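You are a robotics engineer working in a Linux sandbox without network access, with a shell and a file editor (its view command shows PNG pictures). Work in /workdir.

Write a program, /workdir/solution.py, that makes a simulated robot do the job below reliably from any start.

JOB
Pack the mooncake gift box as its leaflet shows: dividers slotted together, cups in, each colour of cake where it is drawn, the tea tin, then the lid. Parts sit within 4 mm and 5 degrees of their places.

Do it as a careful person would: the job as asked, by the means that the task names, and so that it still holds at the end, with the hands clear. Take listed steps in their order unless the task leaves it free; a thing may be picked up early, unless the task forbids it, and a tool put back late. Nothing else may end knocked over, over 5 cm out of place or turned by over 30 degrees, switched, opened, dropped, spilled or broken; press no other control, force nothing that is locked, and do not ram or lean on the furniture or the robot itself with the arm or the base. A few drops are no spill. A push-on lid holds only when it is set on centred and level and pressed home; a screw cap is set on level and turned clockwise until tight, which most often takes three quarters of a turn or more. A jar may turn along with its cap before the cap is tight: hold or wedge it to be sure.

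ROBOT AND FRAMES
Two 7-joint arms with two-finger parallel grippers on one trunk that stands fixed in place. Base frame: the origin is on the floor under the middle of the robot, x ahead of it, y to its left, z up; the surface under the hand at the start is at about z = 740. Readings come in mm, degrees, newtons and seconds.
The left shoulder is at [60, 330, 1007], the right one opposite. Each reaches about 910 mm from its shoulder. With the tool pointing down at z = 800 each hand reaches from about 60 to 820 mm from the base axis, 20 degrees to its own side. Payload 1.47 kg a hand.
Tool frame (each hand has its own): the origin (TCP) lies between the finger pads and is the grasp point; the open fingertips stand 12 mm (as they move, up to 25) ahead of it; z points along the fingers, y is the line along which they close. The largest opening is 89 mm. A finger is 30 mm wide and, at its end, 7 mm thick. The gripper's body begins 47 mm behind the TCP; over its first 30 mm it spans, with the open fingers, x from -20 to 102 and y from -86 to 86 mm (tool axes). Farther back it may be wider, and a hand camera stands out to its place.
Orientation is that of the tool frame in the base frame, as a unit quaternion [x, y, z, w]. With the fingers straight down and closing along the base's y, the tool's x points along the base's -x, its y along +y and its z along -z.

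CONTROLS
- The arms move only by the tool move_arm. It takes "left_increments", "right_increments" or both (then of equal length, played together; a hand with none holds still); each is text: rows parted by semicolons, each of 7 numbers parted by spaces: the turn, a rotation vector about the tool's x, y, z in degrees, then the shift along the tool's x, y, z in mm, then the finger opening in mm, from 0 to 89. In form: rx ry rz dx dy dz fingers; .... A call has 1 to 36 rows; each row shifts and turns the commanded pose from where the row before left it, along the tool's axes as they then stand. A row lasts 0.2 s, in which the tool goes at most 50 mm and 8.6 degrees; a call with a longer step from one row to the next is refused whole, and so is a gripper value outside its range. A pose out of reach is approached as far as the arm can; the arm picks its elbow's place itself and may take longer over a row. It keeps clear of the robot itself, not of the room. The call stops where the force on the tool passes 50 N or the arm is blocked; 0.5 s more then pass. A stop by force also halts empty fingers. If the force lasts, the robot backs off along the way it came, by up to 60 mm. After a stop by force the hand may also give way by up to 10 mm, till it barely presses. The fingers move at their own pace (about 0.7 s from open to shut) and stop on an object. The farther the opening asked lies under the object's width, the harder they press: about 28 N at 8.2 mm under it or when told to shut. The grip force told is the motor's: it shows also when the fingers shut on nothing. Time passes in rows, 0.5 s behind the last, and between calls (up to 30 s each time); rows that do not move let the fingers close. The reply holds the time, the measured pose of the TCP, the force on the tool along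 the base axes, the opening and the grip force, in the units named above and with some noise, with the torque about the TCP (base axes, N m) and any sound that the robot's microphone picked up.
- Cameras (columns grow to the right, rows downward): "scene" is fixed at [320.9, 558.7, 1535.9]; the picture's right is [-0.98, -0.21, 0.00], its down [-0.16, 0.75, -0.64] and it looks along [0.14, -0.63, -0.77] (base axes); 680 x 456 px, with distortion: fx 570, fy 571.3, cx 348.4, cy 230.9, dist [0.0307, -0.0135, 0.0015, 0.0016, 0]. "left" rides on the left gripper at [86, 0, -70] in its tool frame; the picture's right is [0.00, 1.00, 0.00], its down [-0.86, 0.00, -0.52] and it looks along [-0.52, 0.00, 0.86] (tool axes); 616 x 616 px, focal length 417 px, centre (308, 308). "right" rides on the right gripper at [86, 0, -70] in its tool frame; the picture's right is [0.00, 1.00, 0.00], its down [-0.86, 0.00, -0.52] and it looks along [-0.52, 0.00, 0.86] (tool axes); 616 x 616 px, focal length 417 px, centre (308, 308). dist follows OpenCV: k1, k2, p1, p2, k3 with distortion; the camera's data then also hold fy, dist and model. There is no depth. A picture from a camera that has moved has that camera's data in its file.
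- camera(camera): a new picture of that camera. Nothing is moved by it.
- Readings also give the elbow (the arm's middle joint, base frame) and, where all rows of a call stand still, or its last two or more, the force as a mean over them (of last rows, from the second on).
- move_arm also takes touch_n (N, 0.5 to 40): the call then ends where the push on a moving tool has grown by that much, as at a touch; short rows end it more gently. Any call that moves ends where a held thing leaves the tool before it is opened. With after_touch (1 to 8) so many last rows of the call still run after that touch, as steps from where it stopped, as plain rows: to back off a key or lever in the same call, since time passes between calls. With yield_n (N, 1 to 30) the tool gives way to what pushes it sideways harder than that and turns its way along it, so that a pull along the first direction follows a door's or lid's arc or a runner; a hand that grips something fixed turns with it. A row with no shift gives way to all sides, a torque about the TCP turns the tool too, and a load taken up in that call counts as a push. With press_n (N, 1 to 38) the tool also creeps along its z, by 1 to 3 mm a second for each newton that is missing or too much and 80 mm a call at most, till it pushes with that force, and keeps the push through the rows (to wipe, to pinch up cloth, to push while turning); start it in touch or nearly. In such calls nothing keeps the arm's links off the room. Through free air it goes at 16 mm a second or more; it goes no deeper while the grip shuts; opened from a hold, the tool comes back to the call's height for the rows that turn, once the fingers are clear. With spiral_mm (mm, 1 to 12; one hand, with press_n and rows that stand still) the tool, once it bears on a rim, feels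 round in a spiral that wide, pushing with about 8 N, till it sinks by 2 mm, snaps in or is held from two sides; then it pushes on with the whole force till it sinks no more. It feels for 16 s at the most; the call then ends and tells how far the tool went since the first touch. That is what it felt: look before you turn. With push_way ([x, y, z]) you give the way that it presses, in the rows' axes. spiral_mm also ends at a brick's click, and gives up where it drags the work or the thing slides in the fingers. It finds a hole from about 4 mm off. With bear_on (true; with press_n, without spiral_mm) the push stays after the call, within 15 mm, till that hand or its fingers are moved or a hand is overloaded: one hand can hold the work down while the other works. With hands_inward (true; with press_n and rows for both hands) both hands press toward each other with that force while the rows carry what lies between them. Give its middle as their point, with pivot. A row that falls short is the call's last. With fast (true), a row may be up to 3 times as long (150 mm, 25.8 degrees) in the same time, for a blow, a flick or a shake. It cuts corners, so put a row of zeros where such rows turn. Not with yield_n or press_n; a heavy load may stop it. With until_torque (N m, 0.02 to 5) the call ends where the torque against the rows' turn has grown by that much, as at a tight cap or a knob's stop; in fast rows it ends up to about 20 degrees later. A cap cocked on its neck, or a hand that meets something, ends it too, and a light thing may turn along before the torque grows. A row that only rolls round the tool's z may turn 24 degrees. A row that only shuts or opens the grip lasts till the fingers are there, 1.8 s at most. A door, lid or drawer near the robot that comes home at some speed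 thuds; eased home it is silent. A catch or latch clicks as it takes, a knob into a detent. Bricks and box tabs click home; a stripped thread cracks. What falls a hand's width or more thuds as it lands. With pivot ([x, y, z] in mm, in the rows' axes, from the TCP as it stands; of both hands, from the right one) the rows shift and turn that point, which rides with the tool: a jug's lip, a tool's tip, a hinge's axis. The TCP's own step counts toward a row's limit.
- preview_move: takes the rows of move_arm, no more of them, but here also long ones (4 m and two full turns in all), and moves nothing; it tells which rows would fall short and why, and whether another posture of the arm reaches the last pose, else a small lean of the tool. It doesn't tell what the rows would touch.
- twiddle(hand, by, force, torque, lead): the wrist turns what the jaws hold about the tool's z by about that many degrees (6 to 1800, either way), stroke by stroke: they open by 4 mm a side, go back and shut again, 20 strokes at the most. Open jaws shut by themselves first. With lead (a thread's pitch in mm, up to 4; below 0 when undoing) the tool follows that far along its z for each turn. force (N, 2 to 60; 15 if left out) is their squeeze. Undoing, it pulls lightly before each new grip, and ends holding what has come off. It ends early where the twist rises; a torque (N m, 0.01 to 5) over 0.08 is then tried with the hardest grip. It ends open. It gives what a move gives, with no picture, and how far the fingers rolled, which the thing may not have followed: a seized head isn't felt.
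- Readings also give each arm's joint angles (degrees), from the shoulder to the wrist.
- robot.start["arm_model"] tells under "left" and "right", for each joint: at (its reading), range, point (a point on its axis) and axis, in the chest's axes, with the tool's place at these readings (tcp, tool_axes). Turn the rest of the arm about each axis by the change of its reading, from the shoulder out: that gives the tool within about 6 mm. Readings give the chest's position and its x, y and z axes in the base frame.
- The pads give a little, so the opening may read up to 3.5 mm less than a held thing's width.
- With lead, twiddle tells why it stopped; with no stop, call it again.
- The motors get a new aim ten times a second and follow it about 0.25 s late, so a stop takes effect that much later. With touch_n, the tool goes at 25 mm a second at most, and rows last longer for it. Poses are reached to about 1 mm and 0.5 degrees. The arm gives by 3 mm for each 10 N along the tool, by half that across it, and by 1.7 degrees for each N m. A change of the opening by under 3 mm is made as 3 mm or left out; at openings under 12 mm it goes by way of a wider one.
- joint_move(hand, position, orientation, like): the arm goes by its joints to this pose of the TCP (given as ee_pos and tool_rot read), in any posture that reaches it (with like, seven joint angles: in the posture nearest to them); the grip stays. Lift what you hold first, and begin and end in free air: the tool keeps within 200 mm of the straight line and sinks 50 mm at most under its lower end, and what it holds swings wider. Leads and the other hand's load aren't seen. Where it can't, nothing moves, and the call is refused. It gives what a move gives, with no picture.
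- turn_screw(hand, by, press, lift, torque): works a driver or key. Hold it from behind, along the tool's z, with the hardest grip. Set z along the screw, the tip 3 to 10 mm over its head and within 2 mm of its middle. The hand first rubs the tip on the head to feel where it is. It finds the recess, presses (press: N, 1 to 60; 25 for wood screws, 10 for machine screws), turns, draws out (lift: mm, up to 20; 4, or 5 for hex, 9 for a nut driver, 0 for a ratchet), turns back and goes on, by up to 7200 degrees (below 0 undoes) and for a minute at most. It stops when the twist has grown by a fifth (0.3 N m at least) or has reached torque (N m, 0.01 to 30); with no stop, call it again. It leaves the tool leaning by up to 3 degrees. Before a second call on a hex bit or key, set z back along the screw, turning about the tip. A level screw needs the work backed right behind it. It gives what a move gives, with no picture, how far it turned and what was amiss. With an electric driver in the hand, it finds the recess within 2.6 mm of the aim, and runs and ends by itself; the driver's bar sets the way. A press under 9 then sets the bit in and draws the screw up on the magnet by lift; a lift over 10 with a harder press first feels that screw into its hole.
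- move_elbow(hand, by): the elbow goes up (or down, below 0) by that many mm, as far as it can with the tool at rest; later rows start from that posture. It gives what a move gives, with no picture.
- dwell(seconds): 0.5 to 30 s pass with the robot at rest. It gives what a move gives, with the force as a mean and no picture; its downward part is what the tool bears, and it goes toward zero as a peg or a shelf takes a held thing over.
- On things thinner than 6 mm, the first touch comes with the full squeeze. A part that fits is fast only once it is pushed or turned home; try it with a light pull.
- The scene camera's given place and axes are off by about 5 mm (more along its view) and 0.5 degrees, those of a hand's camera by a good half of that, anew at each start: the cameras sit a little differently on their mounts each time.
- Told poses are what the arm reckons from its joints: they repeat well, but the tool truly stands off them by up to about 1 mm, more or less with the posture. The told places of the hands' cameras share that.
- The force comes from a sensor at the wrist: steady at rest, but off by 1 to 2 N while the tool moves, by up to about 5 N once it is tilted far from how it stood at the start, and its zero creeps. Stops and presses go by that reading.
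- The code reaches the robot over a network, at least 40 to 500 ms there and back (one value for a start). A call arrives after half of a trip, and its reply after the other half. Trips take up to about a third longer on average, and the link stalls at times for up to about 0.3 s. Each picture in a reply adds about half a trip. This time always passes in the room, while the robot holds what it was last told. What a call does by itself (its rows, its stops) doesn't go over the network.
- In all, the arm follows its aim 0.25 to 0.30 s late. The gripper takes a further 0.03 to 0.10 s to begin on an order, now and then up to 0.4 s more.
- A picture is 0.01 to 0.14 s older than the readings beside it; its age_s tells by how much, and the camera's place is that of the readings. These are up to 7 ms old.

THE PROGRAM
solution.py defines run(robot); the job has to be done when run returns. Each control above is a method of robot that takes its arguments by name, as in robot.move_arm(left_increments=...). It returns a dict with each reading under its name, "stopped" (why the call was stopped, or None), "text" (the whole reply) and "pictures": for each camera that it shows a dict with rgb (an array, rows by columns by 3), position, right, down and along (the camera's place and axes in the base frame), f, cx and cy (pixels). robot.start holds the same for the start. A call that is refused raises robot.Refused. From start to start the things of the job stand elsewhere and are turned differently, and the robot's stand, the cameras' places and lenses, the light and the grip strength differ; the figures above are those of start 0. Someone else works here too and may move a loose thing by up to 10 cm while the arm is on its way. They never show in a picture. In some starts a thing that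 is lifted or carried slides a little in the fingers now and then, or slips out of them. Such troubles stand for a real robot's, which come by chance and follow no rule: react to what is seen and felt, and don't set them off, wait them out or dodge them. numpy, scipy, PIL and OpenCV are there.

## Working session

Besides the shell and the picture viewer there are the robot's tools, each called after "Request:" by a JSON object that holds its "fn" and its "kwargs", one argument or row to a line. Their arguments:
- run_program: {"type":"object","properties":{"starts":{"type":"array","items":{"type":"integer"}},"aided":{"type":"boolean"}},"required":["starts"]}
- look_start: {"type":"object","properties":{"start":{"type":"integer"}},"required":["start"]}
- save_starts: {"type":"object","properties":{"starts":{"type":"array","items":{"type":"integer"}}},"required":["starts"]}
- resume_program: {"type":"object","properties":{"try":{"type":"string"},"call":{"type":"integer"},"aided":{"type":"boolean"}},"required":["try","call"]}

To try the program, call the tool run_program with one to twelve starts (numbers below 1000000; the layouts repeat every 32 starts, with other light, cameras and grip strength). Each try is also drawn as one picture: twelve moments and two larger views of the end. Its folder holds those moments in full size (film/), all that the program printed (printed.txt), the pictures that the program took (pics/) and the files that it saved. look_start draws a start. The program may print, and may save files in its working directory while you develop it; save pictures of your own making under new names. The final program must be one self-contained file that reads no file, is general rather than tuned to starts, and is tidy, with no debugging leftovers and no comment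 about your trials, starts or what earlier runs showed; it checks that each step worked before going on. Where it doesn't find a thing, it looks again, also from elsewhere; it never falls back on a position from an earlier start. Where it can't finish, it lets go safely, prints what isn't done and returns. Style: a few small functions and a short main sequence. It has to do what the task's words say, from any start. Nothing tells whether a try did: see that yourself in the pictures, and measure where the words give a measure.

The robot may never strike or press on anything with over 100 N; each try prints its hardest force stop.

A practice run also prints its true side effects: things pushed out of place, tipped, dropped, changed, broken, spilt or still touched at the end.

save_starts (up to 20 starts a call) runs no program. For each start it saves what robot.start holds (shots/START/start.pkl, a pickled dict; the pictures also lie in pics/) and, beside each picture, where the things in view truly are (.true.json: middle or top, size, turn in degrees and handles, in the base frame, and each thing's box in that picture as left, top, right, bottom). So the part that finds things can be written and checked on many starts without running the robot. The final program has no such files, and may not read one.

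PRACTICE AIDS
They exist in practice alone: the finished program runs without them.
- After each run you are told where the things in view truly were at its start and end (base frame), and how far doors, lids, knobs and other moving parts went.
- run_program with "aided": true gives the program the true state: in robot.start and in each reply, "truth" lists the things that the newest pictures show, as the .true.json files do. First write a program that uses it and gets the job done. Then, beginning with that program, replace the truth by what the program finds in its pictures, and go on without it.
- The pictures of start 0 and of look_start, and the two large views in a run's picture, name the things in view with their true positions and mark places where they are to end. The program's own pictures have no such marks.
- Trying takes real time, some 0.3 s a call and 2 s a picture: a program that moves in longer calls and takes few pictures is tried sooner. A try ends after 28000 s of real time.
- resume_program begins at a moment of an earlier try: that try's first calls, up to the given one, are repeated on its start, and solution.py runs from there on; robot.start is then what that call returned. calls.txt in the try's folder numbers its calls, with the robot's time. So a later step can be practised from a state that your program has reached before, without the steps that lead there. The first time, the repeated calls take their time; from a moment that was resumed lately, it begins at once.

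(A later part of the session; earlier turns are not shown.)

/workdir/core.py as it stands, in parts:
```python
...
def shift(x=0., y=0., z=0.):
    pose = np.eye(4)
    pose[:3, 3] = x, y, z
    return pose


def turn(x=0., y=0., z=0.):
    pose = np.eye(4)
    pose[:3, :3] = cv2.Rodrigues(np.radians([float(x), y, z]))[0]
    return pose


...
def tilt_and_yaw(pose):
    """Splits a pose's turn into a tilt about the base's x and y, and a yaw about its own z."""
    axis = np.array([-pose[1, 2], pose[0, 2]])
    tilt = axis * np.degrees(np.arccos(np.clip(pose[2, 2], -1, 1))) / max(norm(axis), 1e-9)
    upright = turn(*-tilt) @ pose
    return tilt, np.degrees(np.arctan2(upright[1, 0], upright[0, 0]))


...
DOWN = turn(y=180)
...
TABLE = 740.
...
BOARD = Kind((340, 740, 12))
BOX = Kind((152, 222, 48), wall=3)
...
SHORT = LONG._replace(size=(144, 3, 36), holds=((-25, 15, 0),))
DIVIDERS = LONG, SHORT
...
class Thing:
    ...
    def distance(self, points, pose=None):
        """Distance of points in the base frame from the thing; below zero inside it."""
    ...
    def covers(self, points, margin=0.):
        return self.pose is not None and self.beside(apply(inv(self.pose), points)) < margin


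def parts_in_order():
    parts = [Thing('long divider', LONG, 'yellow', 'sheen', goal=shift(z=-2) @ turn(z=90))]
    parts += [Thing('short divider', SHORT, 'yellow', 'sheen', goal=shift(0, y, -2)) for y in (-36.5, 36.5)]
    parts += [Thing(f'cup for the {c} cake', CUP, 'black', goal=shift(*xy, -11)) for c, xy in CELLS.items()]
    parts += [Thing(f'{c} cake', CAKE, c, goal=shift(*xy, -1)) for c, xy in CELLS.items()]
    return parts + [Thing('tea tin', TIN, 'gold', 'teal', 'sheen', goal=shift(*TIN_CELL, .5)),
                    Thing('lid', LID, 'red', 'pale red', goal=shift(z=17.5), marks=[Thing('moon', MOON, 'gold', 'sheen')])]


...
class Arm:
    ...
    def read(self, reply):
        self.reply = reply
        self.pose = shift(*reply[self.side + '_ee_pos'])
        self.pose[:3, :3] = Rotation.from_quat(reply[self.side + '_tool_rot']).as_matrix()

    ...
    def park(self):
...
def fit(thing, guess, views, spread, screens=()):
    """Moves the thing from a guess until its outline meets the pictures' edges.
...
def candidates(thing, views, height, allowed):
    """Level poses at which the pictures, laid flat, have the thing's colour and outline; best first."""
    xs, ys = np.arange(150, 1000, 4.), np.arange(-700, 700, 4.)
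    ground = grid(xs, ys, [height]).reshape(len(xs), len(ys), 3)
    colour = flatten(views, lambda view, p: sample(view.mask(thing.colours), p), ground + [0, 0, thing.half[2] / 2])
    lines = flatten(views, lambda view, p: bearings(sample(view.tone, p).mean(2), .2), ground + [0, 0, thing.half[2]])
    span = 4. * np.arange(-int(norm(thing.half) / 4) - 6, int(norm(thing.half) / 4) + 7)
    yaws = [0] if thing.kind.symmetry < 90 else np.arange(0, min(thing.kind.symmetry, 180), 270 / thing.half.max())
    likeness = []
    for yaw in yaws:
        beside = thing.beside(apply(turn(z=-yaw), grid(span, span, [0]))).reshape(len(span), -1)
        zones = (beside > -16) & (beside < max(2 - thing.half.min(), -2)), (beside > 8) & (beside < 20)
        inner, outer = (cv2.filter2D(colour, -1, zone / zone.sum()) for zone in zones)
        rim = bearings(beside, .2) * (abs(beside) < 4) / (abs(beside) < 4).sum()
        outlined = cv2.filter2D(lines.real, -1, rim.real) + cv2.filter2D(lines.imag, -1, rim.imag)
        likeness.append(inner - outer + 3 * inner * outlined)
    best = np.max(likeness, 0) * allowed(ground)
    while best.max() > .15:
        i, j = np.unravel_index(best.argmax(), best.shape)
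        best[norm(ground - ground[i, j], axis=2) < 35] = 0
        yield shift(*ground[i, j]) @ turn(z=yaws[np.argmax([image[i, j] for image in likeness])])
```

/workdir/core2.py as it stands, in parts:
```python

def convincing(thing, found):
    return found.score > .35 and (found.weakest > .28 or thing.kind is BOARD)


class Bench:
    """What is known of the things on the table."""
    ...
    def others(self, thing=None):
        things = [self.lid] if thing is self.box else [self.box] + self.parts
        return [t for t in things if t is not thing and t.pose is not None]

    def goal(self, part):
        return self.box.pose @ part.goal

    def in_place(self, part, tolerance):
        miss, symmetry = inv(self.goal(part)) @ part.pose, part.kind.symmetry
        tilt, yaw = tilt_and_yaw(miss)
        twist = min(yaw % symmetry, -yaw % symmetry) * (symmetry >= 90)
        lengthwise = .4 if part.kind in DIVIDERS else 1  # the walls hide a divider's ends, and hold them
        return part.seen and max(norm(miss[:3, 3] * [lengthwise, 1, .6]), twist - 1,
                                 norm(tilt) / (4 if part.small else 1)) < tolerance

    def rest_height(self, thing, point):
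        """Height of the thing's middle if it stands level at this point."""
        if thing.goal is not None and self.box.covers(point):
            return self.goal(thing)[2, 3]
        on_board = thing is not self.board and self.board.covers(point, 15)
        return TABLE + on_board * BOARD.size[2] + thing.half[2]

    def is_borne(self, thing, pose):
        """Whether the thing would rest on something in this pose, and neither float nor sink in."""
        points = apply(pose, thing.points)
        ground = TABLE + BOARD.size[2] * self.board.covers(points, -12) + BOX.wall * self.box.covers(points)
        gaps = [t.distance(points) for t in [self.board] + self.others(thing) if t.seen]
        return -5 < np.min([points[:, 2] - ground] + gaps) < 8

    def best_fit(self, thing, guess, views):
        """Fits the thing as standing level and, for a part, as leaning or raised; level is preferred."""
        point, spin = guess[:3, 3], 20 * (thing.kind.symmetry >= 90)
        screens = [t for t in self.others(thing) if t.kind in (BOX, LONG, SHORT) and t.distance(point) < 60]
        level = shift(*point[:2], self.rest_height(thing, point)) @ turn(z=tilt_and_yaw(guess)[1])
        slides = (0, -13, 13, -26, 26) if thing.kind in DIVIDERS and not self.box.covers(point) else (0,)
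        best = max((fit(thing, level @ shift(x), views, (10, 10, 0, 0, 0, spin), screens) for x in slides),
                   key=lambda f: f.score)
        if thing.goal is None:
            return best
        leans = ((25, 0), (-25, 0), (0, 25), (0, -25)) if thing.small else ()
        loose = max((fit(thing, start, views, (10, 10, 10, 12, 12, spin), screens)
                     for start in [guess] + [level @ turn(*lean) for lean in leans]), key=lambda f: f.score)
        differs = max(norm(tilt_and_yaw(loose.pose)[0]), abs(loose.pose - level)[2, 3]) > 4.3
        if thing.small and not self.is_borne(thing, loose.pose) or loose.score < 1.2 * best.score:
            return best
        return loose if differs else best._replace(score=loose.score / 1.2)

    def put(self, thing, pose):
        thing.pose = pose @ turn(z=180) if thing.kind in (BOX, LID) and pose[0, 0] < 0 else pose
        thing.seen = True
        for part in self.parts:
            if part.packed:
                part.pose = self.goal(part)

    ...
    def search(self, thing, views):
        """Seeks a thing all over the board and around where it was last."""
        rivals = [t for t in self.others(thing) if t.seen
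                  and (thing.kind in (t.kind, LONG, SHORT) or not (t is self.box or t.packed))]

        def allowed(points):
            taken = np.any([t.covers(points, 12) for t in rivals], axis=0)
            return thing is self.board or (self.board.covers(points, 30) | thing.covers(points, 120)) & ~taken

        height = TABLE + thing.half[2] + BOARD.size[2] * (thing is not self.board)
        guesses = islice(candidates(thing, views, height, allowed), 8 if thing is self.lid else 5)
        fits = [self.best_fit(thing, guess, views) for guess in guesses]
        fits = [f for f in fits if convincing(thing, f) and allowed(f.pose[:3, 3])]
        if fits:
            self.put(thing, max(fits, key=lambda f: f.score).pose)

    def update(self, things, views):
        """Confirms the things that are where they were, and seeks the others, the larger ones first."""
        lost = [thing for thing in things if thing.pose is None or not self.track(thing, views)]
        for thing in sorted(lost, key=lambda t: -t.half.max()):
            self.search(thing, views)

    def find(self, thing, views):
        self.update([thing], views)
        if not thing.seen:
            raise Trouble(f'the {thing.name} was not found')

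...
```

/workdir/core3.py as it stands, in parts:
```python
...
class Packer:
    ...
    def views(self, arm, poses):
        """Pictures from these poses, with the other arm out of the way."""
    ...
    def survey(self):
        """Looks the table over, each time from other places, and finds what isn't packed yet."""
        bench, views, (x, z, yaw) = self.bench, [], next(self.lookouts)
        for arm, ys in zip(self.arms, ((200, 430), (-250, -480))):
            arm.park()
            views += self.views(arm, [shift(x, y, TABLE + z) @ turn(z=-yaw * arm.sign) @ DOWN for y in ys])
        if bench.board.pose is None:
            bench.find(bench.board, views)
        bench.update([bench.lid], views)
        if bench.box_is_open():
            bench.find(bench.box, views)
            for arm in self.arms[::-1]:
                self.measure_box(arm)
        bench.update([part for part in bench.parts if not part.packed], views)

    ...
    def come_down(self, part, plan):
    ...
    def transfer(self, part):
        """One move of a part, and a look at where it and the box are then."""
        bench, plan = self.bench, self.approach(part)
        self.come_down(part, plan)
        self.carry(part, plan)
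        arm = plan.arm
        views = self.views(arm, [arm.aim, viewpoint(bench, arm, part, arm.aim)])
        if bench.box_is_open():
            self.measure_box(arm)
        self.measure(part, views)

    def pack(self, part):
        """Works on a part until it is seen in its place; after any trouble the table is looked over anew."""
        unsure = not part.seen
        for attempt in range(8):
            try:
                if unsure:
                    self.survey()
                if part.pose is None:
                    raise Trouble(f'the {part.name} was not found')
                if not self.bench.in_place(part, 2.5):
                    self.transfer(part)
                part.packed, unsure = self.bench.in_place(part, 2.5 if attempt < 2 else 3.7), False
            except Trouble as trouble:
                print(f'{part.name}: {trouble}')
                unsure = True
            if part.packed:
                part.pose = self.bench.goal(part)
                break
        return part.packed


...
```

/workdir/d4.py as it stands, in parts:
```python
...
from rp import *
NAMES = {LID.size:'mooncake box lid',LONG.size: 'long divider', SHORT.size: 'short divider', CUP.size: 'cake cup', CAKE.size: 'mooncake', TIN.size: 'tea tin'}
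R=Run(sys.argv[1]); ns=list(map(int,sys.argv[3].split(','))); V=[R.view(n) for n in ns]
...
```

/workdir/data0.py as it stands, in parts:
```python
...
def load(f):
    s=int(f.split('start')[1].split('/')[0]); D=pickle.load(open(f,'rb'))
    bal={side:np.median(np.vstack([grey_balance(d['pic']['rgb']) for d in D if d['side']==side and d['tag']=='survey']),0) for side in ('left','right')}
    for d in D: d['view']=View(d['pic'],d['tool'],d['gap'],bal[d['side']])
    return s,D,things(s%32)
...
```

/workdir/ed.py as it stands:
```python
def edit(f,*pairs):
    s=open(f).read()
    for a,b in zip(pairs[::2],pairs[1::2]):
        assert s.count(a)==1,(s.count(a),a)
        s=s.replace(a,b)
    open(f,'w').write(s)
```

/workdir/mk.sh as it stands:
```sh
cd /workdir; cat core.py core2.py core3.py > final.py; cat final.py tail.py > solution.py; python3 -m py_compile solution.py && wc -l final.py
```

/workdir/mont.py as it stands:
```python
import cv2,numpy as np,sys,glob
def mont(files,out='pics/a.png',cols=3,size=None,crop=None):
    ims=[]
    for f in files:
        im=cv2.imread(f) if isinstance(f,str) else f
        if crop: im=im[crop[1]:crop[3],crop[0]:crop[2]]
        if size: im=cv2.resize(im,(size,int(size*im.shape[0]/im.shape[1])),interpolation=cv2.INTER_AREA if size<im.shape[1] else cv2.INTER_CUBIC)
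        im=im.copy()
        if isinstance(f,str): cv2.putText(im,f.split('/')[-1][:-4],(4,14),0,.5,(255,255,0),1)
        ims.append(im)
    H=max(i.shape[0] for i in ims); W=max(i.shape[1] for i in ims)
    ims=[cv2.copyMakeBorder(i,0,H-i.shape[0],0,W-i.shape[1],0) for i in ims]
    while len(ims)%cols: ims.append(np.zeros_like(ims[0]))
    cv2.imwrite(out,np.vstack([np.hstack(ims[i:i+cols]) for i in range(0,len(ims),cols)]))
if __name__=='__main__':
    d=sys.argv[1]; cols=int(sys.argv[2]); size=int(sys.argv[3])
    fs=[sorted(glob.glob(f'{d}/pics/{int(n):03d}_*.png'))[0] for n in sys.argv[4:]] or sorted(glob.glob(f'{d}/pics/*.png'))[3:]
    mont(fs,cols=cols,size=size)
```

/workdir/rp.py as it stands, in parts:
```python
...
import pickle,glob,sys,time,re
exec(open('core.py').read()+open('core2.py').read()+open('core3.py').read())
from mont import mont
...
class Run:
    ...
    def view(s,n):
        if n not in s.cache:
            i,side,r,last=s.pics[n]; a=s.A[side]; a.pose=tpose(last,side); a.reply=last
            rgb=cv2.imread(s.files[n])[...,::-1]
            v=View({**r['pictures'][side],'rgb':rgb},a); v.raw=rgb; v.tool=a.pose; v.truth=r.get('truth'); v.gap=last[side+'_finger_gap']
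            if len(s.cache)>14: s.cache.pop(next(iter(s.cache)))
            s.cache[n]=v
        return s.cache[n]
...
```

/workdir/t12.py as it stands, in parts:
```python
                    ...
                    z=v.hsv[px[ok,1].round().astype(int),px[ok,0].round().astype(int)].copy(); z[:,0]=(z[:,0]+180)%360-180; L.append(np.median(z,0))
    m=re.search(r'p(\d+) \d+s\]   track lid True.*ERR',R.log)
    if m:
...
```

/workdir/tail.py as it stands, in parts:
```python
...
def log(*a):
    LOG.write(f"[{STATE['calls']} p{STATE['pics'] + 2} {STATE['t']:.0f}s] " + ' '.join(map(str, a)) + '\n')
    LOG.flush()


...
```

```bash
cd /workdir && python3 - <<'E'
from ed import edit
s=open('core2.py').read()
a=s.index("    def rest_height"); b=s.index("    def is_borne")
s=s[:a]+'''    def levelled(self, thing, pose):
        """The thing's pose if it stands level at this place."""
        point = pose[:3, 3]
        height = TABLE + thing.half[2] + BOARD.size[2] * (thing is not self.board and self.board.covers(point, 15))
        if thing.goal is not None and self.box.covers(point):
            height = self.goal(thing)[2, 3]
        return shift(*point[:2], height) @ turn(z=tilt_and_yaw(pose)[1])

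'''+s[b:]
a=s.index("    def best_fit"); b=s.index("    def put")
s=s[:a]+'''    def best_fit(self, thing, guess, views):
        """Fits the thing as standing level and, for a part, as leaning or raised."""
        point, spin, upright = guess[:3, 3], 20 * (thing.kind.symmetry >= 90), self.levelled(thing, guess)
        screens = [t for t in self.others(thing) if t.kind in (BOX, *DIVIDERS) and t.distance(point) < 60]
        slides = (0, -13, 13, -26, 26) if thing.kind in DIVIDERS and not self.box.covers(point) else (0,)
        leans = ((25, 0), (-25, 0), (0, 25), (0, -25)) if thing.small else ()

        def fits(starts, play=0):
            return [fit(thing, start, views, (10, 10, play, play, play, spin), screens) for start in starts]

        level = best(fits(upright @ shift(x) for x in slides))
        if thing.goal is None:
            return level
        loose = best(fits([guess] + [upright @ turn(*lean) for lean in leans], play=12))
        level = best([level] + fits([self.levelled(thing, loose.pose)]))
        overhangs = self.board.covers(level.pose[:3, 3], 22) and not self.board.covers(level.pose[:3, 3], 2)
        handicap = 1 if overhangs else 1.25  # things seldom lean, except over the board's edge
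        if loose.score < handicap * level.score or thing.small and not self.is_borne(thing, loose.pose):
            return level
        differs = max(norm(tilt_and_yaw(loose.pose)[0]), abs(loose.pose - level.pose)[2, 3]) > 4.3
        return loose if differs else level._replace(score=loose.score / handicap)

'''+s[b:]
s=s.replace("self.put(thing, max(fits, key=lambda f: f.score).pose)","self.put(thing, best(fits).pose)")
s=s.replace('''def convincing(''','''def best(fits):
    return max(fits, key=lambda found: found.score)


def convincing(''')
open('core2.py','w').write(s)
edit('core.py',"""    best = np.max(likeness, 0) * allowed(ground)
    while best.max() > .15:
        i, j = np.unravel_index(best.argmax(), best.shape)
        best[norm""","""    peaks = np.max(likeness, 0) * allowed(ground)
    while peaks.max() > .15:
        i, j = np.unravel_index(peaks.argmax(), peaks.shape)
        peaks[norm""")
edit('core2.py',"""        for thing in sorted(lost, key=lambda t: -t.half.max()):
            self.search(thing, views)
""","""        for thing in sorted(lost, key=lambda t: -t.half.max()):
            if thing.kind is not SHORT or self.parts[0].seen:  # else a piece of the long one could pass for it
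                self.search(thing, views)
""")
E
cat > b12.py <<'E'
"""Lid measurements with two moon colours."""
from rp import *
for d in sorted(sum((glob.glob('runs/'+p) for p in sys.argv[1:]),[])):
    R=Run(d[5:]); b=Bench(); out=[]
    ns=[(3,4,5,6)]+[(int(m[1])-1,int(m[1])) for m in re.finditer(r'p(\d+) \d+s\]   track lid',R.log[R.log.find('PACKED tea tin'):])][:2]
    for n in ns:
        V=[R.view(k) for k in n]; t=[t for v in V for t in v.truth if t['name']=='mooncake box lid'][0]
        for c in (('gold','sheen'),('yellow','sheen')):
            b.lid.shapes[1].colours=c
            f=fit(b.lid,shift(2,2,-12.5)@shift(*t['centre'])@turn(z=(t['yaw']+45)%90-45),V,(10,10,0,0,0,20))
            out.append('%d/%d e%.1f'%(100*f.score,100*f.weakest,norm(f.pose[:2,3]-t['centre'][:2])))
        out.append('|')
    print(d[5:],*out,flush=True)
E
python3 b12.py '019*' '021_start4*' 021_start50 '022_start5[1-8]'
```

```text
019_start1 73/65 e1.6 73/66 e1.6 | 81/54 e1.7 81/54 e1.7 | 84/68 e2.1 84/68 e2.1 |
019_start10 82/76 e0.7 82/76 e0.7 | 84/54 e1.0 84/54 e1.0 | 87/61 e0.9 87/61 e0.9 |
019_start23 74/58 e2.3 74/57 e2.3 | 93/84 e1.2 93/84 e1.2 | 96/93 e1.8 96/93 e1.8 |
019_start4 65/53 e3.4 68/53 e3.4 | 91/78 e2.0 91/78 e2.0 | 95/86 e2.2 95/86 e2.2 |
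019_start9 79/59 e0.6 79/59 e0.6 | 91/72 e1.4 91/72 e1.4 | 94/83 e1.6 94/83 e1.6 |
021_start4 76/59 e1.5 78/59 e1.5 | 93/83 e1.1 93/83 e1.1 | 94/82 e1.4 94/82 e1.4 |
021_start44 68/51 e1.2 68/51 e1.2 | 91/79 e1.0 91/79 e1.0 | 94/88 e1.7 94/88 e1.7 |
021_start46 75/66 e1.4 75/66 e1.4 | 86/59 e1.5 86/59 e1.5 | 90/70 e1.7 90/70 e1.7 |
021_start47 87/75 e2.1 87/75 e2.1 | 89/64 e1.1 89/64 e1.1 | 93/70 e1.1 93/70 e1.1 |
021_start48 73/63 e1.5 73/63 e1.5 | 89/66 e1.6 89/66 e1.6 | 92/75 e1.7 92/75 e1.7 |
021_start49 69/52 e0.3 69/52 e0.3 | 83/54 e0.8 83/54 e0.8 | 89/73 e1.3 89/73 e1.3 |
021_start50 80/62 e0.7 80/62 e0.7 | 87/64 e1.1 87/64 e1.1 | 89/65 e1.3 89/65 e1.3 |
022_start51 73/68 e1.2 73/68 e1.2 | 58/32 e0.9 83/58 e0.3 | 51/17 e0.6 85/61 e0.6 |
022_start52 72/61 e1.0 72/61 e1.0 | 89/63 e0.6 89/63 e0.6 | 90/68 e0.1 90/68 e0.1 |
022_start53 80/72 e0.3 80/72 e0.3 | 87/63 e1.1 87/63 e1.1 | 90/70 e1.4 90/70 e1.4 |
022_start54 78/72 e1.2 79/72 e1.2 | 88/63 e1.5 88/63 e1.5 | 90/72 e0.9 90/72 e0.9 |
022_start56 86/72 e1.1 86/72 e1.1 | 87/57 e1.5 87/57 e1.5 | 86/58 e1.6 86/58 e1.6 |
022_start57 76/62 e1.4 76/62 e1.4 | 91/68 e1.8 91/68 e1.8 | 94/81 e1.3 94/81 e1.3 |
022_start58 75/59 e1.4 75/59 e1.4 | 90/67 e1.7 90/67 e1.7 | 92/72 e1.7 92/72 e1.7 |
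```

```bash
cd /workdir && sed -i "s/Thing('moon', MOON, 'gold', 'sheen')/Thing('moon', MOON, 'yellow', 'sheen')/" core.py && cat > b13.py <<'E'
"""Tin measurements with two colours."""
from rp import *
for d in sorted(sum((glob.glob('runs/'+p) for p in sys.argv[1:]),[])):
    R=Run(d[5:]); b=Bench(); out=[]; tin=b.parts[-2]
    ns=[(3,4,5,6)]+[(int(m[1])-1,int(m[1])) for m in re.finditer(r'p(\d+) \d+s\] PLAN tea tin',R.log)][:1]
    for n in ns:
        V=[R.view(k) for k in n]; t=[t for v in V for t in v.truth if t['name']=='tea tin'][0]
        for c in (('gold','teal','sheen'),('yellow','teal','sheen')):
            tin.colours=c
            f=fit(tin,shift(2,2,0)@shift(*t['centre']),V,(10,10,10,12,12,0))
            out.append('%d/%d e%.1f'%(100*f.score,100*f.weakest,norm(f.pose[:2,3]-t['centre'][:2])))
        out.append('|')
    print(d[5:],*out,flush=True)
E
python3 b13.py '019*' '021_start4*' 021_start50 '022_start5[1-8]'; (python3 b9.py 'cup|cake|tin' '021_start4*' > o1.txt 2>&1 &) ;  python3 b9.py 'cup|cake|tin' '022_start5[1-8]' | tail -3; tail -3 o1.txt
```

```text
019_start1 87/82 e0.6 86/80 e0.6 | 91/86 e3.9 90/85 e3.9 |
019_start10 70/58 e1.0 69/58 e1.0 | 87/86 e0.7 88/85 e0.8 |
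019_start23 78/75 e1.1 78/75 e1.1 | 89/83 e1.1 89/84 e1.1 |
019_start4 77/73 e2.3 77/72 e2.3 | 85/82 e2.8 82/79 e2.8 |
019_start9 89/83 e1.1 89/83 e1.1 | 91/87 e1.2 90/88 e1.1 |
021_start4 90/86 e1.2 88/86 e1.2 | 85/83 e0.0 80/76 e0.1 |
021_start44 82/80 e1.1 83/80 e1.1 | 89/85 e1.0 88/86 e1.0 |
021_start46 87/82 e2.1 87/82 e2.1 | 88/84 e1.0 88/85 e1.0 |
021_start47 80/76 e1.2 79/74 e1.2 | 88/85 e0.2 88/84 e0.2 |
021_start48 82/73 e2.2 81/72 e2.2 | 87/84 e0.3 89/86 e0.3 |
021_start49 66/56 e1.3 66/56 e1.3 | 79/76 e0.4 79/76 e0.4 |
021_start50 89/85 e1.8 89/84 e1.8 | 87/86 e0.6 87/85 e0.8 |
022_start51 70/61 e1.3 70/60 e1.3 | 91/88 e0.8 90/87 e0.7 |
022_start52 76/70 e1.0 77/71 e1.0 | 85/80 e0.2 85/81 e0.2 |
022_start53 87/84 e0.7 87/82 e0.7 | 88/85 e0.9 88/86 e1.0 |
022_start54 82/80 e1.6 80/78 e1.5 | 84/82 e0.8 81/78 e0.7 |
022_start56 91/89 e0.9 90/87 e0.9 | 89/83 e0.7 88/80 e0.7 |
022_start57 88/80 e0.8 87/81 e0.8 | 86/83 e1.1 87/84 e1.0 |
022_start58 85/81 e0.9 84/81 e0.9 | 88/86 e0.6 87/84 e0.6 |
(57, 57, 18) [0.7 1.2 3.4] 0 [51.4 85.5]
(46, 46, 31) [0.7 1.3 1.5] 0 [68.2 80.7]
(53.2, 53.2, 41) [0.7 1.1 1.2] 0 [58.5 72.5]
(57, 57, 18) [0.7 1.1 1.4] 0 [72.  86.3]
(46, 46, 31) [0.7 1.3 1.7] 0 [67.9 79.5]
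(53.2, 53.2, 41) [0.7 0.9 1.1] 0 [65.2 70.6]
```

```bash
cd /workdir && cat > x7.py <<'E'
import sys,pickle,numpy as np,glob,re
for d in sorted(glob.glob('runs/*')):
    try: rec=pickle.load(open(d+'/rec.pkl','rb'))
    except Exception: continue
    known=[]; out=[]; hands=[]
    for i,(n,a,r) in enumerate(rec):
        for s in('left','right'):
            if s+'_ee_pos' in r and r[s+'_ee_pos'][2]<860: hands.append(r[s+'_ee_pos'])
        for t in r.get('truth') or []:
            c=np.array(t.get('centre') or t.get('top'))
            same=[k for k in known if k[0]==t['name']]
            if any(np.linalg.norm(k[1]-c)<12 for k in same): continue
            known.append((t['name'],c))
            near=len(hands) and np.linalg.norm((np.array(hands)-c)[:,:2],axis=1).min()<45
            if i>0 and not near and len(same)>={'mooncake':5,'cake cup':5,'short divider':2}.get(t['name'],1): out.append((i,t['name'],c.tolist()))
    if out: print(d,out[:3])
E
python3 x7.py | cut -c1-250 | tail -30
```

```text
runs/012_start6 [(34, 'long divider', [501.0, -3.0, 852.0]), (88, 'short divider', [504.0, 34.0, 852.0]), (148, 'cake cup', [531.0, -78.0, 843.0])]
runs/012_start7 [(37, 'long divider', [521.0, 2.0, 851.0]), (116, 'short divider', [518.0, 41.0, 851.0]), (148, 'cake cup', [564.0, -66.0, 843.0])]
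runs/012_start8 [(34, 'long divider', [554.0, -30.0, 851.0]), (87, 'short divider', [554.0, 6.0, 849.0]), (140, 'mooncake box lid', [674.0, 232.0, 774.0])]
runs/013_start1 [(37, 'long divider', [542.0, 7.0, 851.0]), (127, 'short divider', [540.0, 44.0, 850.0]), (159, 'cake cup', [581.0, -63.0, 843.0])]
runs/013_start13 [(37, 'long divider', [548.0, -8.0, 851.0]), (93, 'short divider', [544.0, 29.0, 851.0]), (126, 'cake cup', [587.0, -78.0, 842.0])]
runs/013_start23 [(37, 'long divider', [571.0, -93.0, 850.0])]
runs/013_start4 [(37, 'long divider', [593.0, 7.0, 850.0]), (95, 'short divider', [591.0, 45.0, 850.0]), (128, 'cake cup', [635.0, -63.0, 843.0])]
runs/013_start5 [(34, 'long divider', [550.0, 19.0, 851.0]), (136, 'short divider', [547.0, 56.0, 852.0]), (249, 'cake cup', [591.0, -51.0, 843.0])]
runs/013_start8 [(37, 'long divider', [555.0, -30.0, 852.0]), (95, 'short divider', [553.0, 7.0, 851.0]), (124, 'cake cup', [592.0, -100.0, 842.0])]
runs/019_start1 [(34, 'long divider', [544.0, 7.0, 852.0]), (90, 'short divider', [542.0, 45.0, 851.0]), (124, 'cake cup', [582.0, -64.0, 844.0])]
runs/019_start10 [(37, 'long divider', [508.0, 62.0, 852.0]), (110, 'short divider', [505.0, 97.0, 851.0]), (143, 'cake cup', [547.0, -10.0, 845.0])]
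runs/019_start23 [(37, 'long divider', [571.0, -92.0, 851.0]), (98, 'short divider', [572.0, -55.0, 850.0]), (134, 'cake cup', [604.0, -166.0, 844.0])]
runs/019_start4 [(37, 'long divider', [593.0, 8.0, 851.0]), (131, 'short divider', [591.0, 44.0, 850.0]), (218, 'cake cup', [634.0, -62.0, 840.0])]
runs/019_start9 [(34, 'long divider', [479.0, 73.0, 851.0]), (103, 'short divider', [475.0, 110.0, 850.0]), (169, 'cake cup', [519.0, 3.0, 842.0])]
runs/021_start4 [(47, 'long divider', [593.0, 8.0, 851.0]), (124, 'short divider', [591.0, 45.0, 850.0]), (166, 'cake cup', [633.0, -61.0, 842.0])]
runs/021_start44 [(48, 'long divider', [542.0, -56.0, 852.0]), (143, 'short divider', [540.0, -19.0, 851.0]), (178, 'cake cup', [583.0, -125.0, 844.0])]
runs/021_start46 [(46, 'long divider', [536.0, 1.0, 851.0]), (101, 'short divider', [540.0, 38.0, 850.0]), (130, 'cake cup', [566.0, -76.0, 845.0])]
runs/021_start47 [(49, 'long divider', [471.0, 17.0, 850.0]), (111, 'short divider', [473.0, 52.0, 850.0]), (139, 'cake cup', [506.0, -60.0, 844.0])]
runs/021_start48 [(46, 'long divider', [471.0, 19.0, 851.0]), (104, 'short divider', [475.0, 54.0, 850.0]), (129, 'cake cup', [500.0, -59.0, 844.0])]
runs/021_start49 [(46, 'long divider', [491.0, 18.0, 851.0]), (104, 'short divider', [490.0, 53.0, 851.0]), (141, 'cake cup', [534.0, -53.0, 844.0])]
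runs/021_start50 [(49, 'long divider', [455.0, -51.0, 851.0]), (109, 'short divider', [455.0, -14.0, 850.0]), (140, 'cake cup', [493.0, -124.0, 844.0])]
runs/021_start51 [(49, 'long divider', [534.0, 115.0, 852.0]), (118, 'short divider', [528.0, 153.0, 851.0]), (149, 'cake cup', [577.0, 48.0, 844.0])]
runs/022_start51 [(49, 'long divider', [532.0, 115.0, 852.0]), (201, 'short divider', [524.0, 153.0, 851.0]), (229, 'cake cup', [575.0, 48.0, 845.0])]
runs/022_start52 [(49, 'long divider', [488.0, 18.0, 851.0]), (107, 'short divider', [484.0, 54.0, 851.0]), (146, 'cake cup', [532.0, -52.0, 844.0])]
runs/022_start53 [(46, 'long divider', [448.0, -85.0, 851.0]), (138, 'short divider', [450.0, -46.0, 850.0]), (170, 'cake cup', [480.0, -159.0, 844.0])]
runs/022_start54 [(46, 'long divider', [454.0, 62.0, 850.0]), (98, 'short divider', [453.0, 99.0, 852.0]), (131, 'cake cup', [490.0, -10.0, 845.0])]
runs/022_start56 [(49, 'long divider', [583.0, -38.0, 852.0]), (105, 'short divider', [582.0, -2.0, 850.0]), (141, 'cake cup', [618.0, -112.0, 843.0])]
runs/022_start57 [(49, 'long divider', [455.0, -35.0, 851.0]), (106, 'short divider', [453.0, 0.0, 851.0]), (134, 'cake cup', [492.0, -110.0, 844.0])]
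runs/022_start58 [(49, 'long divider', [488.0, -102.0, 851.0]), (118, 'short divider', [489.0, -63.0, 851.0]), (191, 'cake cup', [522.0, -173.0, 845.0])]
runs/022_start59 [(49, 'short divider', [567.0, -49.0, 850.0])]
```

```bash
cd /workdir && sed -i 's/if i>0 and not near/if i>0 and c[2]<825 and not near/' x7.py && python3 x7.py | cut -c1-220 | tail -20
```

```text
runs/012_start4 [(80, 'short divider', [494.0, 394.0, 770.0]), (80, 'short divider', [538.0, 415.0, 770.0]), (80, 'cake cup', [711.0, 197.0, 761.0])]
runs/012_start8 [(140, 'mooncake box lid', [674.0, 232.0, 774.0])]
```

```bash
cd /workdir && python3 - <<'E'
import pickle
for d,rg in (('012_start4',(0,100)),('012_start8',(0,150))):
    rec=pickle.load(open(f'runs/{d}/rec.pkl','rb')); last={}
    for i,(n,a,r) in enumerate(rec[:rg[1]]):
        for t in r.get('truth') or []:
            if t['name'] in('mooncake box','mooncake box lid') or 'board' in t['name']:
                c=t.get('centre') or t.get('top')
                if last.get(t['name'])!=c: print(d,i,t['name'],c); last[t['name']]=c
        if r.get('stopped') and 'as was asked' not in r['stopped']: print(i,r['stopped'][:100])
E
```

```text
012_start4 0 mooncake box lid [708.0, 251.0, 774.0]
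012_start4 0 mooncake box [592.0, 8.0, 776.0]
012_start4 46 mooncake box [593.0, 8.0, 776.0]
012_start4 47 mooncake box [593.0, 7.0, 776.0]
012_start4 53 mooncake box [592.0, 7.0, 776.0]
012_start4 57 mooncake box [594.0, 7.0, 776.0]
012_start4 58 mooncake box [593.0, 8.0, 776.0]
012_start4 62 mooncake box [592.0, 10.0, 776.0]
012_start4 63 mooncake box [593.0, 6.0, 776.0]
012_start4 68 mooncake box [593.0, 7.0, 776.0]
012_start4 69 mooncake box [592.0, 8.0, 776.0]
012_start4 74 mooncake box [594.0, 9.0, 776.0]
012_start4 75 mooncake box [593.0, 6.0, 776.0]
012_start4 80 mooncake box lid [737.0, 441.0, 774.0]
012_start4 80 mooncake box [588.0, 237.0, 818.0]
012_start4 82 mooncake box lid [736.0, 436.0, 774.0]
012_start4 82 mooncake box [587.0, 219.0, 776.0]
012_start4 95 mooncake board [640.0, 148.0, 751.0]
012_start8 0 mooncake box lid [675.0, 211.0, 774.0]
012_start8 0 mooncake box [555.0, -29.0, 776.0]
012_start8 98 mooncake box [556.0, -29.0, 776.0]
012_start8 99 mooncake box [554.0, -29.0, 776.0]
012_start8 108 mooncake box [555.0, -28.0, 776.0]
012_start8 109 mooncake box [555.0, -29.0, 776.0]
012_start8 110 mooncake box [555.0, -30.0, 776.0]
012_start8 111 mooncake box [555.0, -29.0, 776.0]
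012_start8 112 mooncake box [556.0, -29.0, 776.0]
012_start8 116 mooncake box [555.0, -29.0, 776.0]
012_start8 125 mooncake box [556.0, -28.0, 776.0]
012_start8 126 mooncake box [554.0, -29.0, 776.0]
012_start8 131 mooncake box [555.0, -29.0, 776.0]
012_start8 134 mooncake box [556.0, -29.0, 776.0]
012_start8 140 mooncake box lid [674.0, 232.0, 774.0]
012_start8 140 mooncake box [553.0, -1.0, 776.0]
```

```bash
cd /workdir && python3 - <<'E'
from ed import edit
edit('core3.py',"""        for arm, ys in zip(self.arms, ((200, 430), (-250, -480))):
            arm.park()
            views += self.views(arm, [shift(x, y, TABLE + z) @ turn(z=-yaw * arm.sign) @ DOWN for y in ys])
""","""        for arm, spots in zip(self.arms, (((x + 20, 200), (x - 100, 430)), ((x, -250), (x, -480)))):
            arm.park()
            views += self.views(arm, [shift(*xy, TABLE + z) @ turn(z=-yaw * arm.sign) @ DOWN for xy in spots])
""","""        self.come_down(part, plan)
""","""        if bench.in_place(part):
            return
        self.come_down(part, plan)
""","if not self.bench.in_place(part, 2.5):","if not self.bench.in_place(part):")
edit('core2.py',"def in_place(self, part, tolerance):","def in_place(self, part, tolerance=2.5):")
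E
sh mk.sh; python3 b8.py 022_start59 021_start51 021_start49
```

```text
815 final.py
021_start49 lon 61 !e6 t0/0, sho 65 !e6 t0/0, sho 64 !e5 t0/0, cup 68, cup 67, cup 65, cup 64, cup 61, yel 67/20, pin 61/0, gre 65/14, whi 64/20, pur 68/0, tea 66/32
021_start51 lon 73, sho 76, sho 75, cup 85, cup 79, cup 73, cup 73, cup 63, yel 74/17, pin 64/0, gre 74/18, whi 73/27, pur 72/15, tea 71/28
022_start59 lon 79, sho 89, sho 85, cup 91, cup 90, cup 87, cup 87, cup 80, yel 72/18, pin 82/22, gre 90/18, whi 93/25, pur 92/18, tea 77/33
```

Request:
{"fn": "run_program", "kwargs": {
  "starts": [59,60,61,62,63,66,67,69,70,71,72,75],
  "aided": true
}}

```text
start 59: the program ran to its end; ended at 1015 s after 506 calls; force stops 0; side effects: none; picture: runs/023_start59/film.png
truly, at the start (base frame, mm): long divider middle [598.0, 235.0, 770.0], turned -95.0 degrees; short divider middle [508.0, 243.0, 770.0], turned -95.0 degrees; short divider middle [553.0, 239.0, 770.0], turned -95.0 degrees; cake cup middle [757.0, 33.0, 761.0], turned -177.0 degrees; mooncake middle [523.0, -189.0, 767.0], turned 86.0 degrees; cake cup middle [717.0, -71.0, 761.0], turned -95.0 degrees; mooncake middle [429.0, -142.0, 762.0], turned 145.0 degrees; cake cup middle [709.0, -161.0, 761.0], turned -95.0 degrees; mooncake middle [664.0, -356.0, 767.0], turned 7.0 degrees; cake cup middle [719.0, -276.0, 761.0], turned -109.0 degrees; mooncake middle [634.0, -264.0, 767.0], turned 127.0 degrees; cake cup middle [759.0, -369.0, 761.0], turned -160.0 degrees; mooncake middle [613.0, -178.0, 767.0], turned 63.0 degrees; tea tin middle [490.0, -252.0, 772.0], turned -95.0 degrees; mooncake box lid middle [721.0, 209.0, 774.0], turned -95.0 degrees; mooncake box middle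 [571.0, -13.0, 776.0], turned -95.0 degrees
truly, at the end (base frame, mm): mooncake box lid middle [572.0, -12.0, 806.0], turned -95.0 degrees

start 60: the program ran to its end; ended at 920 s after 521 calls; force stops 0; side effects: none; picture: runs/023_start60/film.png
truly, at the start (base frame, mm): long divider middle [608.0, 157.0, 770.0], turned -96.0 degrees; short divider middle [519.0, 167.0, 770.0], turned -96.0 degrees; short divider middle [564.0, 162.0, 770.0], turned -96.0 degrees; cake cup middle [731.0, -62.0, 761.0], turned -96.0 degrees; mooncake middle [551.0, -443.0, 767.0], turned -108.0 degrees; cake cup middle [753.0, -156.0, 761.0], turned -66.0 degrees; mooncake middle [620.0, -348.0, 767.0], turned -5.0 degrees; cake cup middle [712.0, -241.0, 761.0], turned -96.0 degrees; mooncake middle [623.0, -417.0, 767.0], turned 165.0 degrees; cake cup middle [726.0, -358.0, 761.0], turned -8.0 degrees; mooncake middle [511.0, -241.0, 767.0], turned 138.0 degrees; cake cup middle [714.0, -465.0, 761.0], turned -142.0 degrees; mooncake middle [625.0, -261.0, 767.0], turned -139.0 degrees; tea tin middle [428.0, -316.0, 770.0], turned 60.0 degrees; mooncake box lid middle [731.0, 129.0, 774.0], turned -96.0 degrees; mooncake box middle [577.0, -91.0, 776.0], turned -96.0 degrees
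truly, at the end (base frame, mm): mooncake box lid middle [578.0, -92.0, 806.0], turned -95.0 degrees

start 61: the program ran to its end; ended at 1173 s after 514 calls; force stops 0; side effects: none; picture: runs/023_start61/film.png
truly, at the start (base frame, mm): long divider middle [517.0, 313.0, 770.0], turned -92.0 degrees; short divider middle [427.0, 316.0, 770.0], turned -92.0 degrees; short divider middle [472.0, 314.0, 770.0], turned -92.0 degrees; cake cup middle [654.0, 102.0, 761.0], turned -92.0 degrees; mooncake middle [527.0, -266.0, 767.0], turned -26.0 degrees; cake cup middle [650.0, 12.0, 761.0], turned -92.0 degrees; mooncake middle [410.0, -97.0, 767.0], turned 47.0 degrees; cake cup middle [568.0, -104.0, 761.0], turned -98.0 degrees; mooncake middle [632.0, -194.0, 767.0], turned -178.0 degrees; cake cup middle [722.0, -209.0, 760.0], turned 48.0 degrees; mooncake middle [431.0, -292.0, 767.0], turned 59.0 degrees; cake cup middle [655.0, -308.0, 761.0], turned 163.0 degrees; mooncake middle [483.0, -111.0, 767.0], turned 175.0 degrees; tea tin middle [436.0, -206.0, 772.0], turned 93.0 degrees; mooncake box lid middle [641.0, 293.0, 774.0], turned -92.0 degrees; mooncake box middle [502.0, 63.0, 776.0], turned -92.0 degrees
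truly, at the end (base frame, mm): mooncake box lid middle [503.0, 64.0, 806.0], turned -93.0 degrees

start 62: the program ran to its end; ended at 902 s after 477 calls; force stops 0; side effects: none; picture: runs/023_start62/film.png
truly, at the start (base frame, mm): long divider middle [576.0, 151.0, 770.0], turned -91.0 degrees; short divider middle [486.0, 152.0, 770.0], turned -91.0 degrees; short divider middle [531.0, 151.0, 770.0], turned -91.0 degrees; cake cup middle [752.0, -52.0, 761.0], turned -169.0 degrees; mooncake middle [611.0, -437.0, 767.0], turned 169.0 degrees; cake cup middle [725.0, -137.0, 761.0], turned 75.0 degrees; mooncake middle [477.0, -249.0, 767.0], turned -3.0 degrees; cake cup middle [714.0, -237.0, 761.0], turned -91.0 degrees; mooncake middle [622.0, -365.0, 767.0], turned -92.0 degrees; cake cup middle [713.0, -327.0, 761.0], turned -91.0 degrees; mooncake middle [473.0, -463.0, 767.0], turned 132.0 degrees; cake cup middle [760.0, -411.0, 761.0], turned -14.0 degrees; mooncake middle [616.0, -267.0, 767.0], turned 62.0 degrees; tea tin middle [503.0, -343.0, 772.0], turned -91.0 degrees; mooncake box lid middle [700.0, 134.0, 774.0], turned -91.0 degrees; mooncake box middle [567.0, -99.0, 776.0], turned -91.0 degrees
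truly, at the end (base frame, mm): mooncake box lid middle [566.0, -97.0, 806.0], turned -90.0 degrees

start 63: the program ran to its end; ended at 1242 s after 575 calls; force stops 0; side effects: none; picture: runs/023_start63/film.png
truly, at the start (base frame, mm): long divider middle [465.0, 312.0, 770.0], turned -84.0 degrees; short divider middle [376.0, 303.0, 770.0], turned -84.0 degrees; short divider middle [420.0, 307.0, 770.0], turned -84.0 degrees; cake cup middle [630.0, 122.0, 761.0], turned -84.0 degrees; mooncake middle [754.0, -260.0, 764.0], turned 23.0 degrees; cake cup middle [618.0, 36.0, 761.0], turned -90.0 degrees; mooncake middle [530.0, -285.0, 767.0], turned -92.0 degrees; cake cup middle [648.0, -57.0, 761.0], turned -84.0 degrees; mooncake middle [637.0, -266.0, 767.0], turned -98.0 degrees; cake cup middle [713.0, -179.0, 761.0], turned 148.0 degrees; mooncake middle [438.0, -296.0, 767.0], turned 30.0 degrees; cake cup middle [413.0, -111.0, 761.0], turned 110.0 degrees; mooncake middle [570.0, -93.0, 767.0], turned -49.0 degrees; tea tin middle [451.0, -187.0, 772.0], turned -84.0 degrees; mooncake box lid middle [591.0, 309.0, 774.0], turned -84.0 degrees; mooncake box middle [486.0, 62.0, 776.0], turned -84.0 degrees
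truly, at the end (base frame, mm): mooncake box lid middle [485.0, 64.0, 806.0], turned -84.0 degrees; staff t-shirt middle [652.0, 615.0, 784.0], its own corners (two of the hem, then the upper outer ends) [[559.0, 596.0, 744.0], [661.0, 635.0, 742.0], [585.0, 478.0, 752.0], [577.0, 667.0, 741.0]], the middle of its top edge [766.0, 594.0, 745.0], 12% lying open
green cake: stopped in row 5 (right hand): the held thing left the tool; the commanded pose is now the measured one

start 66: the program ran to its end; ended at 1242 s after 658 calls; force stops 0; side effects: none; picture: runs/023_start66/film.png
truly, at the start (base frame, mm): long divider middle [542.0, 150.0, 770.0], turned -90.0 degrees; short divider middle [452.0, 150.0, 770.0], turned -90.0 degrees; short divider middle [497.0, 150.0, 770.0], turned -90.0 degrees; cake cup middle [722.0, -55.0, 761.0], turned 18.0 degrees; mooncake middle [572.0, -433.0, 767.0], turned 77.0 degrees; cake cup middle [666.0, -153.0, 761.0], turned -78.0 degrees; mooncake middle [574.0, -250.0, 767.0], turned 95.0 degrees; cake cup middle [688.0, -235.0, 761.0], turned -90.0 degrees; mooncake middle [562.0, -361.0, 767.0], turned 62.0 degrees; cake cup middle [682.0, -344.0, 761.0], turned -117.0 degrees; mooncake middle [409.0, -450.0, 763.0], turned -148.0 degrees; cake cup middle [658.0, -447.0, 761.0], turned 140.0 degrees; mooncake middle [762.0, -355.0, 767.0], turned -92.0 degrees; tea tin middle [478.0, -345.0, 772.0], turned -90.0 degrees; mooncake box lid middle [667.0, 135.0, 774.0], turned -90.0 degrees; mooncake box middle [538.0, -100.0, 776.0], turned -90.0 degrees
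truly, at the end (base frame, mm): mooncake box lid middle [538.0, -100.0, 806.0], turned -90.0 degrees
short divider: stopped in row 9 (left hand): the held thing left the tool; the commanded pose is now the measured one
white cake: the white cake is not where it was thought to be

start 67: the program ran to its end; ended at 1044 s after 533 calls; force stops 0; side effects: none; picture: runs/023_start67/film.png
truly, at the start (base frame, mm): long divider middle [516.0, 132.0, 770.0], turned -92.0 degrees; short divider middle [426.0, 136.0, 770.0], turned -92.0 degrees; short divider middle [471.0, 134.0, 770.0], turned -92.0 degrees; cake cup middle [652.0, -95.0, 761.0], turned 167.0 degrees; mooncake middle [524.0, -498.0, 765.0], turned -169.0 degrees; cake cup middle [649.0, -169.0, 761.0], turned -92.0 degrees; mooncake middle [362.0, -400.0, 764.0], turned 151.0 degrees; cake cup middle [651.0, -251.0, 761.0], turned 147.0 degrees; mooncake middle [559.0, -373.0, 767.0], turned -142.0 degrees; cake cup middle [725.0, -397.0, 758.0], turned 15.0 degrees; mooncake middle [444.0, -497.0, 764.0], turned 173.0 degrees; cake cup middle [638.0, -439.0, 761.0], turned -92.0 degrees; mooncake middle [519.0, -284.0, 767.0], turned -12.0 degrees; tea tin middle [464.0, -381.0, 772.0], turned 124.0 degrees; mooncake box lid middle [639.0, 133.0, 774.0], turned -92.0 degrees; mooncake box middle [501.0, -118.0, 776.0], turned -92.0 degrees
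truly, at the end (base frame, mm): mooncake box lid middle [502.0, -117.0, 806.0], turned -93.0 degrees; mooncake box middle [501.0, -117.0, 776.0], turned -92.0 degrees

start 69: the program ran to its end; ended at 996 s after 537 calls; force stops 0; side effects: none; picture: runs/023_start69/film.png
truly, at the start (base frame, mm): long divider middle [534.0, 270.0, 770.0], turned -85.0 degrees; short divider middle [444.0, 262.0, 770.0], turned -85.0 degrees; short divider middle [489.0, 266.0, 770.0], turned -85.0 degrees; cake cup middle [695.0, 77.0, 761.0], turned -85.0 degrees; mooncake middle [645.0, -342.0, 767.0], turned -110.0 degrees; cake cup middle [685.0, -8.0, 761.0], turned 105.0 degrees; mooncake middle [486.0, -154.0, 767.0], turned -72.0 degrees; cake cup middle [728.0, -104.0, 761.0], turned 40.0 degrees; mooncake middle [625.0, -216.0, 767.0], turned 33.0 degrees; cake cup middle [711.0, -256.0, 761.0], turned -172.0 degrees; mooncake middle [519.0, -364.0, 764.0], turned -57.0 degrees; cake cup middle [803.0, -311.0, 761.0], turned -138.0 degrees; mooncake middle [617.0, -135.0, 767.0], turned -115.0 degrees; tea tin middle [508.0, -229.0, 772.0], turned -85.0 degrees; mooncake box lid middle [660.0, 264.0, 774.0], turned -85.0 degrees; mooncake box middle [549.0, 20.0, 776.0], turned -85.0 degrees
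truly, at the end (base frame, mm): mooncake box lid middle [550.0, 22.0, 806.0], turned -85.0 degrees

start 70: the program ran to its end; ended at 905 s after 505 calls; force stops 0; side effects: none; picture: runs/023_start70/film.png
truly, at the start (base frame, mm): long divider middle [530.0, 246.0, 770.0], turned -96.0 degrees; short divider middle [441.0, 254.0, 770.0], turned -96.0 degrees; short divider middle [486.0, 250.0, 770.0], turned -96.0 degrees; cake cup middle [654.0, 27.0, 761.0], turned -96.0 degrees; mooncake middle [504.0, -390.0, 763.0], turned -123.0 degrees; cake cup middle [686.0, -72.0, 761.0], turned 174.0 degrees; mooncake middle [382.0, -151.0, 767.0], turned 18.0 degrees; cake cup middle [637.0, -152.0, 761.0], turned -96.0 degrees; mooncake middle [528.0, -247.0, 767.0], turned 19.0 degrees; cake cup middle [696.0, -379.0, 759.0], turned -85.0 degrees; mooncake middle [339.0, -325.0, 763.0], turned 13.0 degrees; cake cup middle [687.0, -282.0, 761.0], turned -87.0 degrees; mooncake middle [373.0, -26.0, 764.0], turned 74.0 degrees; tea tin middle [417.0, -241.0, 772.0], turned -96.0 degrees; mooncake box lid middle [653.0, 218.0, 774.0], turned -96.0 degrees; mooncake box middle [501.0, -3.0, 776.0], turned -96.0 degrees
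truly, at the end (base frame, mm): mooncake box lid middle [503.0, -3.0, 806.0], turned -95.0 degrees

start 71: the program ran to its end; ended at 1100 s after 608 calls; force stops 0; side effects: none; picture: runs/023_start71/film.png
truly, at the start (base frame, mm): long divider middle [506.0, 254.0, 770.0], turned -85.0 degrees; short divider middle [417.0, 246.0, 770.0], turned -85.0 degrees; short divider middle [461.0, 250.0, 770.0], turned -85.0 degrees; cake cup middle [667.0, 61.0, 761.0], turned -85.0 degrees; mooncake middle [614.0, -319.0, 767.0], turned 180.0 degrees; cake cup middle [675.0, -29.0, 761.0], turned -85.0 degrees; mooncake middle [411.0, -178.0, 764.0], turned 8.0 degrees; cake cup middle [682.0, -118.0, 761.0], turned -85.0 degrees; mooncake middle [777.0, -242.0, 764.0], turned -15.0 degrees; cake cup middle [666.0, -200.0, 761.0], turned 125.0 degrees; mooncake middle [481.0, -370.0, 767.0], turned 157.0 degrees; cake cup middle [745.0, -332.0, 761.0], turned -132.0 degrees; mooncake middle [563.0, -213.0, 767.0], turned -41.0 degrees; tea tin middle [481.0, -245.0, 772.0], turned -85.0 degrees; mooncake box lid middle [632.0, 249.0, 774.0], turned -85.0 degrees; mooncake box middle [522.0, 4.0, 776.0], turned -85.0 degrees
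truly, at the end (base frame, mm): mooncake box lid middle [519.0, 5.0, 806.0], turned -85.0 degrees; staff t-shirt middle [700.0, 553.0, 784.0], its own corners (two of the hem, then the upper outer ends) [[606.0, 536.0, 744.0], [709.0, 573.0, 742.0], [630.0, 417.0, 752.0], [626.0, 607.0, 741.0]], the middle of its top edge [813.0, 529.0, 745.0], 12% lying open
short divider: stopped in row 6 (left hand): the held thing left the tool; the commanded pose is now the measured one

start 72: the program ran to its end; ended at 1038 s after 519 calls; force stops 0; side effects: none; picture: runs/023_start72/film.png
truly, at the start (base frame, mm): long divider middle [549.0, 221.0, 770.0], turned -88.0 degrees; short divider middle [459.0, 217.0, 770.0], turned -88.0 degrees; short divider middle [504.0, 219.0, 770.0], turned -88.0 degrees; cake cup middle [703.0, 22.0, 761.0], turned -88.0 degrees; mooncake middle [593.0, -353.0, 767.0], turned -88.0 degrees; cake cup middle [728.0, -57.0, 761.0], turned -23.0 degrees; mooncake middle [429.0, -148.0, 763.0], turned 44.0 degrees; cake cup middle [741.0, -160.0, 761.0], turned -113.0 degrees; mooncake middle [600.0, -287.0, 767.0], turned -15.0 degrees; cake cup middle [586.0, -195.0, 761.0], turned -92.0 degrees; mooncake middle [490.0, -384.0, 767.0], turned -134.0 degrees; cake cup middle [762.0, -394.0, 761.0], turned 32.0 degrees; mooncake middle [759.0, -313.0, 767.0], turned -2.0 degrees; tea tin middle [505.0, -277.0, 772.0], turned -88.0 degrees; mooncake box lid middle [675.0, 211.0, 774.0], turned -88.0 degrees; mooncake box middle [555.0, -29.0, 776.0], turned -88.0 degrees
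truly, at the end (base frame, mm): mooncake box lid middle [555.0, -28.0, 806.0], turned -88.0 degrees

start 75: the program ran to its end; ended at 940 s after 516 calls; force stops 0; side effects: none; picture: runs/023_start75/film.png
truly, at the start (base frame, mm): long divider middle [617.0, 91.0, 770.0], turned -95.0 degrees; short divider middle [528.0, 99.0, 770.0], turned -95.0 degrees; short divider middle [572.0, 95.0, 770.0], turned -95.0 degrees; cake cup middle [769.0, -120.0, 761.0], turned 62.0 degrees; mooncake middle [616.0, -502.0, 767.0], turned 61.0 degrees; cake cup middle [734.0, -217.0, 761.0], turned -95.0 degrees; mooncake middle [446.0, -314.0, 763.0], turned 126.0 degrees; cake cup middle [706.0, -548.0, 759.0], turned -11.0 degrees; mooncake middle [489.0, -518.0, 767.0], turned -115.0 degrees; cake cup middle [734.0, -324.0, 761.0], turned 39.0 degrees; mooncake middle [452.0, -230.0, 763.0], turned -16.0 degrees; cake cup middle [763.0, -476.0, 761.0], turned 87.0 degrees; mooncake middle [631.0, -328.0, 767.0], turned -90.0 degrees; tea tin middle [467.0, -434.0, 772.0], turned 12.0 degrees; mooncake box lid middle [740.0, 64.0, 774.0], turned -95.0 degrees; mooncake box middle [589.0, -158.0, 776.0], turned -95.0 degrees
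truly, at the end (base frame, mm): mooncake box lid middle [588.0, -159.0, 806.0], turned -95.0 degrees; mooncake box middle [589.0, -159.0, 776.0], turned -95.0 degrees
```

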